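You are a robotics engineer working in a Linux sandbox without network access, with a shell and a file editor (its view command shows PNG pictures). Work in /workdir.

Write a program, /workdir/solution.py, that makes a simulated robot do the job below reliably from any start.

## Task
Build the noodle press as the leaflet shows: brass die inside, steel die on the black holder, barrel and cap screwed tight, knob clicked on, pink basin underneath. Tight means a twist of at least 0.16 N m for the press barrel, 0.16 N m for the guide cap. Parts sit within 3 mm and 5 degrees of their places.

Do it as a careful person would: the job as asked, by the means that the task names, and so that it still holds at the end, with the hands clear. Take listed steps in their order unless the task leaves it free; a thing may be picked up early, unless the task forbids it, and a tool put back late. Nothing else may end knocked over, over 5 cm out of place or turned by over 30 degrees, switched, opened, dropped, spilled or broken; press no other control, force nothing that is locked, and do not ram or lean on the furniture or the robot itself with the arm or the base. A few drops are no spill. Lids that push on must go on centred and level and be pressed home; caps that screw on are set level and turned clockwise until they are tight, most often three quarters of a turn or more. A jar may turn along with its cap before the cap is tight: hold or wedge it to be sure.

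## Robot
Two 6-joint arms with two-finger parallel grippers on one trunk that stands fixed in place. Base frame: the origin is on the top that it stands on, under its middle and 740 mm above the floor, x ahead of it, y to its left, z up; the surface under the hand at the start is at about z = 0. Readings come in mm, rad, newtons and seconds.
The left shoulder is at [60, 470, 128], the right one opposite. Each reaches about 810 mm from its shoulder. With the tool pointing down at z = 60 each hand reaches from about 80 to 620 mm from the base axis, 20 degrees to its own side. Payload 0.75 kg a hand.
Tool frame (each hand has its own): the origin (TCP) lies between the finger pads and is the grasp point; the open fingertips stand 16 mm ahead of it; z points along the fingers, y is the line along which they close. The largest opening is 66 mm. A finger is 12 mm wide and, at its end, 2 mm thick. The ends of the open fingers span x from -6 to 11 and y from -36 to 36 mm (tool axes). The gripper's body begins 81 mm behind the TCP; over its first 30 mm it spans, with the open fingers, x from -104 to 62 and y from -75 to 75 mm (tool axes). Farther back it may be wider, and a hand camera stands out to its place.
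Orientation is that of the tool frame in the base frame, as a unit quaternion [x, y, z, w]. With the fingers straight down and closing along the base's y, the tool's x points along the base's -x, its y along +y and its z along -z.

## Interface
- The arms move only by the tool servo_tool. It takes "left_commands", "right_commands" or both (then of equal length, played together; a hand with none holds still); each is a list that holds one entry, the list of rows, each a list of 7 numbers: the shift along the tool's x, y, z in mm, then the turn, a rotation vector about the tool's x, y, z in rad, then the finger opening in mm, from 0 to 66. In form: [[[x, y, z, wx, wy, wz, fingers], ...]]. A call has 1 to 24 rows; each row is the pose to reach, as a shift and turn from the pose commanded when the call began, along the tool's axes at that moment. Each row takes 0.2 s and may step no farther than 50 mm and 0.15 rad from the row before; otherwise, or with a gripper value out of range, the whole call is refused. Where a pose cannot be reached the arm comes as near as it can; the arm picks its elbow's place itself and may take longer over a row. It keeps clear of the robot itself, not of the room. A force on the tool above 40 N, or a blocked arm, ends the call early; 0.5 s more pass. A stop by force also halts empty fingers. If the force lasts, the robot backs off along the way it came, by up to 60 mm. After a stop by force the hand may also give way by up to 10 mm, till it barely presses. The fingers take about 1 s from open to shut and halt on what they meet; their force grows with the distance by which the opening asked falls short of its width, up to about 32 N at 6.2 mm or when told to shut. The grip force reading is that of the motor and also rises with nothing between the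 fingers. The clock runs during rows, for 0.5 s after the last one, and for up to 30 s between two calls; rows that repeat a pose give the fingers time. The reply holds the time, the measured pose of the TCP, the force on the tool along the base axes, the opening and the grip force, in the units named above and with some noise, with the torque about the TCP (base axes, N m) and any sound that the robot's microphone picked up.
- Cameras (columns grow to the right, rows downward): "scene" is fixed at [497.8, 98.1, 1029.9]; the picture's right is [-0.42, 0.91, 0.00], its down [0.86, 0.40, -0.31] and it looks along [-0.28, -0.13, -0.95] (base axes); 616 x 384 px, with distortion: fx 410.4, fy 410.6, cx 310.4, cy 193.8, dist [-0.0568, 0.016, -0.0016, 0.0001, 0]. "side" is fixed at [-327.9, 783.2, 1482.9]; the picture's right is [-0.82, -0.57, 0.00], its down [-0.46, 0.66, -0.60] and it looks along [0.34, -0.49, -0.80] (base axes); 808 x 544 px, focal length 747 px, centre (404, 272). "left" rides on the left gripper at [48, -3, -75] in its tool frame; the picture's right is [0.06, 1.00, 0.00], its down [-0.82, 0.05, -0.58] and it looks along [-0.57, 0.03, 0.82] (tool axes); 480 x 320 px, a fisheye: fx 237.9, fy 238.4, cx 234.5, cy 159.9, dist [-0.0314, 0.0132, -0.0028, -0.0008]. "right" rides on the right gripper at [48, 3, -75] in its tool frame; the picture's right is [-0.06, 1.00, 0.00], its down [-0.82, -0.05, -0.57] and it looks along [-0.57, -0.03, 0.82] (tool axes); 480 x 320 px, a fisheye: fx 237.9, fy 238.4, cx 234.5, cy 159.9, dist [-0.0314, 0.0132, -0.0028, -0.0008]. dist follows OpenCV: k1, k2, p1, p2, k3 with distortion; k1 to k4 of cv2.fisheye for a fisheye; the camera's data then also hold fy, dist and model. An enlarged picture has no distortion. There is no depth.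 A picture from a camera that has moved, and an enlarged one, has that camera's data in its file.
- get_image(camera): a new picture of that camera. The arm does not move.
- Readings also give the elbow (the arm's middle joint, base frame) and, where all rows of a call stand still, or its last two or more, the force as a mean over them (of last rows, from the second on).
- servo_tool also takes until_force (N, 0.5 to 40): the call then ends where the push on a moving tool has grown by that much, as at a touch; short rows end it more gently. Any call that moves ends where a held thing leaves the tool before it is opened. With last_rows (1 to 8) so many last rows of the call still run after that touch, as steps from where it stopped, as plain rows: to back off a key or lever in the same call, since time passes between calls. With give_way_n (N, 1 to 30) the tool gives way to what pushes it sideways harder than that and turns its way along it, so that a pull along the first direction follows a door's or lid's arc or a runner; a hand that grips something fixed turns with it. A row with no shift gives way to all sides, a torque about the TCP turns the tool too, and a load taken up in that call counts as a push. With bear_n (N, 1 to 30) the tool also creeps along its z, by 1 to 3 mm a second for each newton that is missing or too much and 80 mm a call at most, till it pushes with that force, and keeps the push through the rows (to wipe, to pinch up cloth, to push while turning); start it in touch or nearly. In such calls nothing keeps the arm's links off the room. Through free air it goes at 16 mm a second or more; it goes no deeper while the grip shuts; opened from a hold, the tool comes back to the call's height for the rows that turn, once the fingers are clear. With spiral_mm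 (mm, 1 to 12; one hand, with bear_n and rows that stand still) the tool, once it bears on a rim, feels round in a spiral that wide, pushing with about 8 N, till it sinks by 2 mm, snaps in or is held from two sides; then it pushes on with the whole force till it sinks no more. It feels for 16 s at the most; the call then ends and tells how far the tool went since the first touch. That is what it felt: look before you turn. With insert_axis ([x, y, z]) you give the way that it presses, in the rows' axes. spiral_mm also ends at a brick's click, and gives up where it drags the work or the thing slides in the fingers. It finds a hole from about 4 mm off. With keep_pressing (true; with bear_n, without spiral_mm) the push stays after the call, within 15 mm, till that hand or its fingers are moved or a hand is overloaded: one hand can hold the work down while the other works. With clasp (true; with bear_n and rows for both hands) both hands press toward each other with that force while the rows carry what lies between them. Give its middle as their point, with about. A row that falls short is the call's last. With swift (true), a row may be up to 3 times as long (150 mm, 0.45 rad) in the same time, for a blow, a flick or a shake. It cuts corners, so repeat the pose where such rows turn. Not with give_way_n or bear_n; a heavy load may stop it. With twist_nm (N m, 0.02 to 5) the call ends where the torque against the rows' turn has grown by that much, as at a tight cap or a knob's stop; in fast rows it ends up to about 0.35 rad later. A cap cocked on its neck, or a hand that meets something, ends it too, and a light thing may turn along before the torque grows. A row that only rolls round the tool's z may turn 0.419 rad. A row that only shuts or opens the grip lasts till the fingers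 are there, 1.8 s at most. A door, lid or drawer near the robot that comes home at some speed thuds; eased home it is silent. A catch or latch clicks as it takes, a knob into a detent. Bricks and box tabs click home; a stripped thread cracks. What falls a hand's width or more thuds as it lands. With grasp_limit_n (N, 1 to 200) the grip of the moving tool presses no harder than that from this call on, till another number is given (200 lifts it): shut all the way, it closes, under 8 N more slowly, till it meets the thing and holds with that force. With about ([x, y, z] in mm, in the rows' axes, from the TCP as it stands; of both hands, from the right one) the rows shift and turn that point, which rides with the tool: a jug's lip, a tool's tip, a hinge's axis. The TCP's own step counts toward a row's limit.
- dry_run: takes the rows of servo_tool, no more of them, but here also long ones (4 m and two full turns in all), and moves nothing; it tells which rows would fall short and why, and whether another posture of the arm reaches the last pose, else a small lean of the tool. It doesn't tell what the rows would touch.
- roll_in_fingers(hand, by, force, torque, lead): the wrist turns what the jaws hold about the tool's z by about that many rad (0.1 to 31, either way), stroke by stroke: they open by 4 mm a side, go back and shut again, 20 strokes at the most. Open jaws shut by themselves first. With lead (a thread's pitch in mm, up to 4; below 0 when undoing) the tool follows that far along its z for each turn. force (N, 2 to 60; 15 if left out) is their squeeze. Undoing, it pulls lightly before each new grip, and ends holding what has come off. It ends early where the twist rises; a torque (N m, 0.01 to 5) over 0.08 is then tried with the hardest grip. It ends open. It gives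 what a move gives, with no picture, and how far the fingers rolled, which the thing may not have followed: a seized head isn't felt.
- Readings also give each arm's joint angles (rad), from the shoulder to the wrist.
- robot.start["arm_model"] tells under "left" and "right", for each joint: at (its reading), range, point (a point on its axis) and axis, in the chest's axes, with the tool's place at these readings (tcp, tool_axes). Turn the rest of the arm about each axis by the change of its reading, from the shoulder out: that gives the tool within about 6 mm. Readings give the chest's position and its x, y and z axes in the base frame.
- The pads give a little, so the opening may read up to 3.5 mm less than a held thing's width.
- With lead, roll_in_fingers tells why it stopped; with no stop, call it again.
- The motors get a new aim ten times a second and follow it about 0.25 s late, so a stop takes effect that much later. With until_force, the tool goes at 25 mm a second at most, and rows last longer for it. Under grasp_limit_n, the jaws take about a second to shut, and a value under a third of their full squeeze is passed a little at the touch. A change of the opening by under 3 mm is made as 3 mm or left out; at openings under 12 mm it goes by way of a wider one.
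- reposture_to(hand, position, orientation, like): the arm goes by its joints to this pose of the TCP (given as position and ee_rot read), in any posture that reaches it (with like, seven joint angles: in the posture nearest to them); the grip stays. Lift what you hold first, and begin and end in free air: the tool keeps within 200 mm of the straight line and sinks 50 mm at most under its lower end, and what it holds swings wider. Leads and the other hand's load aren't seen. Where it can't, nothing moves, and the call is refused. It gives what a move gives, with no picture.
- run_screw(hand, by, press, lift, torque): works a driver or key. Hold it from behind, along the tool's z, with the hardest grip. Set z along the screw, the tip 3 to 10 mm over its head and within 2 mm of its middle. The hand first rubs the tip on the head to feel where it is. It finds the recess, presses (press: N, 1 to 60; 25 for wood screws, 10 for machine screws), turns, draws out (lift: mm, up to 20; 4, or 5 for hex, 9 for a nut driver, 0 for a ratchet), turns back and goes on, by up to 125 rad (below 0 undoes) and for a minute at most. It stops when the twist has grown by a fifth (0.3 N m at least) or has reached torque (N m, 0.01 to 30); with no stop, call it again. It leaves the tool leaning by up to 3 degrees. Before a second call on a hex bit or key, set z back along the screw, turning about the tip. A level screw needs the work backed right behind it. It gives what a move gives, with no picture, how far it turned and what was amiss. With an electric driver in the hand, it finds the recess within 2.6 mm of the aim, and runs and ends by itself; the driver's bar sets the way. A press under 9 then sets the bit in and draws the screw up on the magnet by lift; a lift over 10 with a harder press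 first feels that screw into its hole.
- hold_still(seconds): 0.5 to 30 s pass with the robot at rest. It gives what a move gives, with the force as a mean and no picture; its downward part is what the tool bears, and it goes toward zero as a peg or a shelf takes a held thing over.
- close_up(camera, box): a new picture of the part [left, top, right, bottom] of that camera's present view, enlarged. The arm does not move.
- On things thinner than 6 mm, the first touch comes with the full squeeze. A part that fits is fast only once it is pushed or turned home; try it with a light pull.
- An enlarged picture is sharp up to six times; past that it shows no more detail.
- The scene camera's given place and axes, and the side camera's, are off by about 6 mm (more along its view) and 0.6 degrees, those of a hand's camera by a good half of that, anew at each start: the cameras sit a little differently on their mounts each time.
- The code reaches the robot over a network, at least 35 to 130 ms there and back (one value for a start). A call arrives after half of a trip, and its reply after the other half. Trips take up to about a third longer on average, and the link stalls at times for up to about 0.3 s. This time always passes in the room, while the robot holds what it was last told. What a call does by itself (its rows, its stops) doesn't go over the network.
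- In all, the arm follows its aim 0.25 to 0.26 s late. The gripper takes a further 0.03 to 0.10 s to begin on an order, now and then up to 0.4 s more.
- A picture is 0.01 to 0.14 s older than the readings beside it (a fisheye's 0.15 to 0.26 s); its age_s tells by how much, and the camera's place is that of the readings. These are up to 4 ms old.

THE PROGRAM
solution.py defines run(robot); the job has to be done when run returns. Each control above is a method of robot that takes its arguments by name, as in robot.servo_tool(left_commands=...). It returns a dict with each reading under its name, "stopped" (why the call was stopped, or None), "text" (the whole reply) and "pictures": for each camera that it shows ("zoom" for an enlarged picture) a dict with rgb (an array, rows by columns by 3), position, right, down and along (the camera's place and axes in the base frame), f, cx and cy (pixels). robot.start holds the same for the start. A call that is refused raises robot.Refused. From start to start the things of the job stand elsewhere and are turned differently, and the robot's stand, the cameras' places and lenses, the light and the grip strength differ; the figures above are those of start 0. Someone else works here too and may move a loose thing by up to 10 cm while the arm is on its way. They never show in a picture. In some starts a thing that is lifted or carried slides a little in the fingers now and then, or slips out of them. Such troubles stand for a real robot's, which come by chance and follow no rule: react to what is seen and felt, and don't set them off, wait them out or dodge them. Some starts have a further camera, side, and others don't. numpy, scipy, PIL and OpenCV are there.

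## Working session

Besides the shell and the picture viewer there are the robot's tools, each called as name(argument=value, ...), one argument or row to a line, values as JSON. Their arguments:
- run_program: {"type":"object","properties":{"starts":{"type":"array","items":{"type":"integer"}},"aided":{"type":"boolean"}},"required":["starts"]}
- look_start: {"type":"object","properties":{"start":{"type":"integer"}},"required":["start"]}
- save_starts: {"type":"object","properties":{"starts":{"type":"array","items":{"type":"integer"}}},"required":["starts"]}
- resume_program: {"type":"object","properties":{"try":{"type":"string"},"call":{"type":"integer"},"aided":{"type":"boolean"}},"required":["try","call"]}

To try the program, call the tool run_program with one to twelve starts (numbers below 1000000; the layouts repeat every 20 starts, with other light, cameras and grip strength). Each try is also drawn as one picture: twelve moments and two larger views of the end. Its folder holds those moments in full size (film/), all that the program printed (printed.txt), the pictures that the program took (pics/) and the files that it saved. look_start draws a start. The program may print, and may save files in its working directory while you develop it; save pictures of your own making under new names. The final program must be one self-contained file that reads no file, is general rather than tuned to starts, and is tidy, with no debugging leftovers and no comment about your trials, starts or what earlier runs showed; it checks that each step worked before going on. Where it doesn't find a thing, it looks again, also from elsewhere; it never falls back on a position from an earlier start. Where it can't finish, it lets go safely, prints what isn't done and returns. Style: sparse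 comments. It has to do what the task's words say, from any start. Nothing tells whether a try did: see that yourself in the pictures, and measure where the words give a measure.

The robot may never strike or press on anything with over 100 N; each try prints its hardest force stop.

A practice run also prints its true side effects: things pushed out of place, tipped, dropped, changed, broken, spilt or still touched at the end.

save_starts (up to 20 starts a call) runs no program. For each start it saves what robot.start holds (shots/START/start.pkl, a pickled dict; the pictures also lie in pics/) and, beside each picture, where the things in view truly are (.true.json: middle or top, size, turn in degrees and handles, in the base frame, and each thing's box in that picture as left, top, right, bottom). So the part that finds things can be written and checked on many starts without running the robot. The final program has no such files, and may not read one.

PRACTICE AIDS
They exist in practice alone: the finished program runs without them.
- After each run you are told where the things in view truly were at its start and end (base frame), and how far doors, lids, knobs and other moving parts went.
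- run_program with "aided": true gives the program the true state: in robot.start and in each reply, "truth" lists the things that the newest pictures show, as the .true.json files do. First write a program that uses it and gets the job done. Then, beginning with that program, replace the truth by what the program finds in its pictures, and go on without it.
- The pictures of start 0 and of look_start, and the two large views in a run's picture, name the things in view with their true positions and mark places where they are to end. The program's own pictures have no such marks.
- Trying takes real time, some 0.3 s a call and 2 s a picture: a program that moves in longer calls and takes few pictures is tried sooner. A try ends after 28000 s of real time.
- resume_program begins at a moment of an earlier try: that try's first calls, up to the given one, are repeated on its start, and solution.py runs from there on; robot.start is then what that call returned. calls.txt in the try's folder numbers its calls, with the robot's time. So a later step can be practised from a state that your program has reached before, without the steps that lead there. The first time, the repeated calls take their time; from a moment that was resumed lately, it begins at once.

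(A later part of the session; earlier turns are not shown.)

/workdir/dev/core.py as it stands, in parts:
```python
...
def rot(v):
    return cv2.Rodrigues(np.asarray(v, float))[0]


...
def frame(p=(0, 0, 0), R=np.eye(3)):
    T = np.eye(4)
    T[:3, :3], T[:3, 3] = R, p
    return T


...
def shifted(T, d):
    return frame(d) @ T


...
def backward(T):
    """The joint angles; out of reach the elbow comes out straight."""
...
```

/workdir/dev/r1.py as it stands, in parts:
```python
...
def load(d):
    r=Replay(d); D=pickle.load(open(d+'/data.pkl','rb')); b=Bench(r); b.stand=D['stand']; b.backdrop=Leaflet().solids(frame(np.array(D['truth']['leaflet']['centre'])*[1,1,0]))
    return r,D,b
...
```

```bash
cd /workdir
cat > dev/s1.py <<'EOF'
from util import *
c=pickle.load(open(sys.argv[1]+'/calls.pkl','rb')); side=sys.argv[2]; sh=np.array([60,470 if side=='left' else -470,128.])
def pose(r): return frame(r[side+'_position'],Rotation.from_quat(r[side+'_ee_rot']).as_matrix())
aim=pose(c[0][2]); J=lambda T: backward(shifted(T,-sh)); q=J(aim)
np.set_printoptions(precision=1,formatter={'float':lambda x:f'{x:5.1f}'})
for i,(n,kw,r) in enumerate(c):
    if n=='servo_tool' and side+'_commands' in kw:
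        rows=np.array(kw[side+'_commands'][0]); A=[aim@frame(x[:3],rot(x[3:6])) for x in rows]
        aim=pose(r) if r['stopped'] else A[-1]; q1=J(pose(r))
        if int(sys.argv[3])<=i<int(sys.argv[4]):
            push=J(A[-2]); print(i,len(A),'push-q0',(push-q)*1e3,'moved',(q1-q)*1e3,'push-q1',(push-q1)*1e3, pose(r)[:3,3])
        q=q1
EOF
python dev/s1.py runs/029_start42 right 139 187; python dev/s1.py runs/029_start42 right 215 240
```

```text
139 4 push-q0 [ -4.0  10.3  30.0  14.3 -38.8 -18.3] moved [  0.8   7.6  21.8   6.1 -39.6  -3.2] push-q1 [ -4.8   2.7   8.3   8.3   0.8 -15.1] [301.6 -98.8  45.5]
140 4 push-q0 [ -9.3  -4.6  11.0   3.6  -2.6 -19.9] moved [ -3.0   0.1   4.8  -5.7   0.3  -8.6] push-q1 [ -6.3  -4.7   6.2   9.3  -2.9 -11.3] [302.4 -101.5  44.0]
141 2 push-q0 [ -3.1  -1.4  -1.4   0.0  -7.9   0.6] moved [ -1.1  -0.2   0.4   2.3  -4.2  -2.6] push-q1 [ -1.9  -1.2  -1.8  -2.2  -3.8   3.2] [303.0 -101.0  44.1]
144 4 push-q0 [ -6.8   6.7 -18.3  10.7  11.1 -12.3] moved [ -0.7   2.5 -12.3   1.8  11.7  -0.5] push-q1 [ -6.1   4.2  -6.0   8.9  -0.6 -11.7] [303.9 -99.5  46.3]
145 2 push-q0 [ -1.5   0.5   1.5  -4.2  -9.5   0.9] moved [ -0.2   0.2  -0.3   0.0   0.1  -0.2] push-q1 [ -1.3   0.4   1.8  -4.3  -9.6   1.1] [304.0 -99.5  46.3]
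146 2 push-q0 [ -1.3   0.4   1.8  -7.3 -13.7   1.1] moved [  0.5   0.4  -0.2 -12.3  -7.3  -0.5] push-q1 [ -1.9  -0.1   1.9   4.9  -6.3   1.6] [306.3 -99.5  46.1]
147 2 push-q0 [ -1.9  -0.1   1.9  12.5  -3.2   1.6] moved [  0.0   0.7  -0.6  11.9   2.9   1.0] push-q1 [ -1.9  -0.7   2.5   0.6  -6.2   0.7] [304.5 -98.6  46.1]
148 2 push-q0 [ -1.9  -0.7   2.5  -3.5  -5.3   0.7] moved [ -0.2   0.9  -1.3  -9.4   1.3  -0.8] push-q1 [ -1.7  -1.6   3.8   5.9  -6.6   1.5] [305.8 -99.5  45.9]
149 2 push-q0 [ -1.7  -1.6   3.8  11.1  -5.3   1.5] moved [ -0.6  -1.0   1.1  12.0   1.0  -1.2] push-q1 [ -1.1  -0.6   2.7  -0.9  -6.2   2.7] [304.2 -98.8  46.2]
150 2 push-q0 [ -1.1  -0.6   2.7  -5.8  -7.1   2.7] moved [  1.2  -0.0  -0.1  -9.8  -1.3   3.5] push-q1 [ -2.3  -0.6   2.8   4.1  -5.8  -0.8] [305.2 -99.3  46.1]
153 2 push-q0 [ -2.3  -0.6   2.8   5.6  -0.1  -0.8] moved [ -0.1   0.4  -0.6  -0.0   0.2  -0.0] push-q1 [ -2.2  -1.0   3.4   5.6  -0.4  -0.7] [305.3 -99.2  46.1]
154 2 push-q0 [ -2.2  -1.0   3.4   8.1   8.7  -0.7] moved [  0.5  -0.9   1.7   1.0  11.0   0.5] push-q1 [ -2.7  -0.1   1.7   7.2  -2.3  -1.2] [303.3 -101.1  45.8]
155 2 push-q0 [ -2.7  -0.1   1.7   7.9  -6.6  -1.2] moved [  0.0   0.1  -0.1  -0.3  -2.1   1.6] push-q1 [ -2.7  -0.2   1.8   8.2  -4.5  -2.8] [303.6 -100.8  45.8]
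156 2 push-q0 [ -2.7  -0.2   1.8   9.1  -6.8  -2.8] moved [  0.0   0.0   0.0   0.0   0.0   0.0] push-q1 [ -2.7  -0.2   1.8   9.1  -6.8  -2.8] [303.6 -100.8  45.8]
157 2 push-q0 [ -2.7  -0.2   1.8  10.0  -9.0  -2.8] moved [  0.1   0.2  -0.4  -0.0   0.1   0.2] push-q1 [ -2.9  -0.5   2.1  10.0  -9.1  -2.9] [303.6 -100.7  45.8]
160 2 push-q0 [ -2.9  -0.5   2.1  10.7 -13.5  -2.9] moved [ -1.4   1.7  -1.5   8.8 -14.6  -5.5] push-q1 [ -1.5  -2.2   3.6   1.9   1.2   2.5] [305.1 -97.6  45.9]
161 4 push-q0 [ -6.7 -10.0  19.1 -11.1  -4.9  -5.4] moved [ -2.5  -1.0  13.0  -7.6  -3.0  -2.0] push-q1 [ -4.2  -9.0   6.1  -3.5  -1.9  -3.3] [304.8 -102.1  42.6]
162 2 push-q0 [  0.8  -5.0  -0.6  15.3  -3.4   3.5] moved [ -0.7  -0.4   0.0   9.5   1.5   2.8] push-q1 [  1.6  -4.6  -0.6   5.8  -4.9   0.7] [303.7 -101.5  42.9]
163 2 push-q0 [  1.6  -4.6  -0.6   8.1  -9.8   0.7] moved [ -0.1   0.6  -1.5   0.2   3.0  -2.9] push-q1 [  1.7  -5.2   0.9   7.9 -12.8   3.6] [303.6 -101.6  43.0]
164 2 push-q0 [  1.7  -5.2   0.9  10.1 -18.5   3.6] moved [  0.2  -0.4   1.2   5.8 -19.7   3.0] push-q1 [  1.5  -4.8  -0.4   4.3   1.2   0.6] [305.1 -98.3  43.3]
165 4 push-q0 [  6.5 -11.7  -0.2 -15.9  17.4 -12.5] moved [  1.6   1.0  -2.5 -10.6  18.6  -5.8] push-q1 [  5.0 -12.8   2.3  -5.3  -1.3  -6.7] [303.9 -101.2  43.0]
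166 2 push-q0 [  0.3  -7.3   2.1   5.1  -6.9   6.4] moved [  0.2  -0.7   0.8  -0.0  -0.1   0.2] push-q1 [  0.1  -6.6   1.3   5.1  -6.8   6.1] [303.7 -101.3  43.1]
167 2 push-q0 [  0.1  -6.6   1.3   7.2 -10.9   6.1] moved [ -0.8  -0.3   1.2  -0.6  -5.1   6.3] push-q1 [  0.9  -6.2   0.1   7.8  -5.8  -0.2] [304.5 -101.1  43.0]
170 2 push-q0 [  0.9  -6.2   0.1  11.8  -8.3  -0.2] moved [  0.3  -0.3  -0.7   6.6  -7.5  -2.3] push-q1 [  0.6  -5.9   0.8   5.2  -0.8   2.1] [304.7 -99.0  43.6]
171 4 push-q0 [  6.0 -16.2   9.4  -9.6   7.7  18.6] moved [  1.4  -2.8  10.0  -1.1   8.6   5.0] push-q1 [  4.6 -13.4  -0.6  -8.4  -0.9  13.6] [301.3 -102.7  41.8]
172 4 push-q0 [ -1.5 -15.2 -13.9  -9.9  -2.9 -10.0] moved [  0.4   0.6  -4.9  -7.7  -1.0  -2.4] push-q1 [ -1.9 -15.7  -9.0  -2.2  -1.9  -7.7] [303.2 -101.9  42.8]
173 2 push-q0 [ -0.7  -7.7  -4.4   9.8  -6.3   3.7] moved [ -0.1  -0.4   0.5   7.0  -2.6  -1.2] push-q1 [ -0.7  -7.3  -4.9   2.8  -3.7   4.8] [302.6 -100.9  43.0]
174 2 push-q0 [ -0.7  -7.3  -4.9   0.1  -7.1   4.8] moved [ -0.5  -0.5   0.1  -3.4  -7.7   6.6] push-q1 [ -0.1  -6.8  -5.0   3.5   0.5  -1.7] [304.2 -100.2  43.3]
175 2 push-q0 [ -0.1  -6.8  -5.0   5.2   4.7  -1.7] moved [ -0.1   0.2  -0.8  -0.0   0.5   0.0] push-q1 [ -0.1  -7.0  -4.2   5.2   4.2  -1.8] [304.3 -100.1  43.4]
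176 2 push-q0 [ -0.1  -7.0  -4.2   7.0   9.0  -1.8] moved [ -0.4   0.7  -2.4   0.5   9.7  -0.1] push-q1 [  0.3  -7.7  -1.8   6.5  -0.7  -1.7] [303.6 -101.0  43.6]
179 2 push-q0 [  0.3  -7.7  -1.8   6.0  -5.9  -1.7] moved [  0.2  -0.7   0.8  -0.0  -0.1   0.2] push-q1 [  0.1  -7.0  -2.6   6.0  -5.8  -1.9] [303.4 -101.1  43.7]
180 2 push-q0 [  0.1  -7.0  -2.6   6.8  -9.2  -1.9] moved [  0.8   0.4  -0.2   4.8  -0.5  -1.8] push-q1 [ -0.7  -7.3  -2.4   2.0  -8.7  -0.1] [302.6 -100.3  43.7]
181 2 push-q0 [ -0.7  -7.3  -2.4  -3.8 -11.6  -0.1] moved [ -0.2  -0.0   0.0  -0.6  -9.9  -1.9] push-q1 [ -0.5  -7.3  -2.4  -3.2  -1.6   1.8] [304.0 -98.9  43.9]
182 2 push-q0 [ -0.5  -7.3  -2.4  -8.0   5.3   1.8] moved [ -0.1  -0.4   0.5  -9.3   4.8   1.0] push-q1 [ -0.5  -6.9  -2.9   1.3   0.5   0.8] [304.5 -100.7  43.7]
183 2 push-q0 [ -0.5  -6.9  -2.9   5.8   2.2   0.8] moved [  0.0   0.0   0.0   0.0   0.0   0.0] push-q1 [ -0.5  -6.9  -2.9   5.8   2.2   0.8] [304.5 -100.7  43.7]
184 2 push-q0 [ -0.5  -6.9  -2.9  10.3   3.9   0.8] moved [  0.1  -1.0   0.5   7.1   1.8   2.0] push-q1 [ -0.5  -5.8  -3.4   3.2   2.1  -1.3] [303.3 -100.3  44.1]
185 2 push-q0 [ -0.5  -5.8  -3.4   0.5   1.6  -1.3] moved [ -0.4   0.3  -0.5   0.0   0.2  -0.4] push-q1 [ -0.2  -6.2  -2.9   0.5   1.4  -0.9] [303.5 -100.3  44.1]
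186 7 push-q0 [  0.5  22.8  14.5   9.3 -31.7 -11.9] moved [  0.0  12.8   5.6   4.2 -22.0 -10.1] push-q1 [  0.5  10.0   8.9   5.1  -9.8  -1.8] [304.0 -99.0  37.4]
216 4 push-q0 [  5.3 -30.0 -10.6  -4.8  11.6   8.4] moved [  0.2  -6.6  -0.6  -8.5   4.9   5.9] push-q1 [  5.0 -23.4  -9.9   3.8   6.7   2.5] [270.0   4.7 120.3]
217 2 push-q0 [  1.8  -8.5   0.2  21.3  -1.0  -2.9] moved [  0.6   0.6  -0.9   8.0  -2.1   2.0] push-q1 [  1.2  -9.1   1.0  13.3   1.0  -4.9] [268.6   6.1 120.5]
218 2 push-q0 [  1.2  -9.1   1.0  12.5   4.2  -4.9] moved [  0.1  -0.5   1.7   4.2   4.9  -2.0] push-q1 [  1.1  -8.6  -0.6   8.3  -0.7  -2.9] [267.2   5.3 120.3]
219 2 push-q0 [  1.1  -8.6  -0.6   3.3  -4.1  -2.9] moved [  0.0  -1.0   1.5  -0.1  -4.6   1.4] push-q1 [  1.1  -7.7  -2.1   3.4   0.4  -4.3] [267.5   5.8 120.4]
220 2 push-q0 [  1.1  -7.7  -2.1  -1.5  -0.0  -4.3] moved [ -0.0   1.2  -2.6  -8.0   1.6  -3.1] push-q1 [  1.1  -8.9   0.5   6.5  -1.7  -1.2] [269.0   5.3 120.3]
221 2 push-q0 [  1.1  -8.9   0.5   9.5  -0.9  -1.2] moved [  0.2  -0.0  -0.0  -0.0   2.0   0.4] push-q1 [  0.9  -8.9   0.5   9.5  -3.0  -1.6] [268.7   5.0 120.3]
222 2 push-q0 [  0.9  -8.9   0.5  12.0  -4.2  -1.6] moved [  0.0   0.0   0.0   0.0   0.0   0.0] push-q1 [  0.9  -8.9   0.5  12.0  -4.2  -1.6] [268.7   5.0 120.3]
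223 2 push-q0 [  0.9  -8.9   0.5  14.4  -5.5  -1.6] moved [  0.3   0.1  -0.6  -0.0   0.4   0.3] push-q1 [  0.6  -9.0   1.1  14.4  -5.9  -1.9] [268.6   5.1 120.4]
226 4 push-q0 [  9.4   8.0  -5.3  12.6 -18.2   6.6] moved [  7.3   6.2   0.0  -0.3 -11.2   6.1] push-q1 [  2.1   1.8  -5.3  12.9  -7.0   0.5] [266.2   8.5 117.3]
227 2 push-q0 [ -2.4 -13.8   4.0   3.1   5.6  -4.0] moved [ -0.9  -0.5   1.4  -1.9   5.4  -3.0] push-q1 [ -1.5 -13.4   2.6   5.1   0.1  -1.0] [266.3   6.9 117.0]
228 2 push-q0 [ -1.5 -13.4   2.6   2.6  -1.5  -1.0] moved [  0.7   0.3  -0.8  -2.1   2.4   1.2] push-q1 [ -2.1 -13.7   3.4   4.7  -3.9  -2.2] [266.2   6.6 117.0]
229 2 push-q0 [ -2.1 -13.7   3.4   2.7  -7.1  -2.2] moved [ -0.6  -0.9   1.3  -4.1  -4.4   1.4] push-q1 [ -1.5 -12.8   2.1   6.8  -2.7  -3.6] [267.5   6.6 117.0]
230 2 push-q0 [ -1.5 -12.8   2.1  10.4  -2.9  -3.6] moved [  0.8   0.9  -1.7  -2.1   0.7   1.2] push-q1 [ -2.3 -13.7   3.9  12.5  -3.6  -4.8] [267.6   6.8 117.0]
231 2 push-q0 [ -2.3 -13.7   3.9  16.3  -2.8  -4.8] moved [ -1.1  -0.5   0.7  10.3  -0.3  -1.8] push-q1 [ -1.2 -13.2   3.1   6.0  -2.5  -3.0] [266.3   7.4 117.3]
232 2 push-q0 [ -1.2 -13.2   3.1   2.3  -2.0  -3.0] moved [  0.0   0.0   0.0   0.0   0.0   0.0] push-q1 [ -1.2 -13.2   3.1   2.3  -2.0  -3.0] [266.3   7.4 117.3]
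233 2 push-q0 [ -1.2 -13.2   3.1  -1.5  -1.5  -3.0] moved [  0.4  -0.1   0.4  -8.2  -0.2   0.7] push-q1 [ -1.6 -13.1   2.7   6.8  -1.2  -3.7] [267.5   6.7 117.0]
236 2 push-q0 [ -1.6 -13.1   2.7  10.5  -5.2  -3.7] moved [  0.0  -0.0  -0.3  -0.0   0.3   0.0] push-q1 [ -1.6 -13.1   3.0  10.5  -5.5  -3.8] [267.5   6.7 117.1]
237 2 push-q0 [ -1.6 -13.1   3.0  16.3  -7.1  -3.8] moved [  0.3  -0.3   0.2   4.1  -8.1   0.0] push-q1 [ -1.9 -12.8   2.8  12.2   1.0  -3.8] [267.4   8.5 117.4]
238 2 push-q0 [ -1.9 -12.8   2.8  13.3   7.1  -3.8] moved [ -0.5   0.6   3.8   2.2   5.7  -0.7] push-q1 [ -1.4 -13.4  -1.1  11.1   1.4  -3.1] [266.3   6.8 115.9]
239 4 push-q0 [ -4.5 -27.0  -8.7  17.2  -8.9  -7.2] moved [  0.3  -2.0  -2.7   3.9  -3.4  -0.2] push-q1 [ -4.8 -25.0  -6.0  13.3  -5.4  -7.0] [266.1   8.4 117.9]
```

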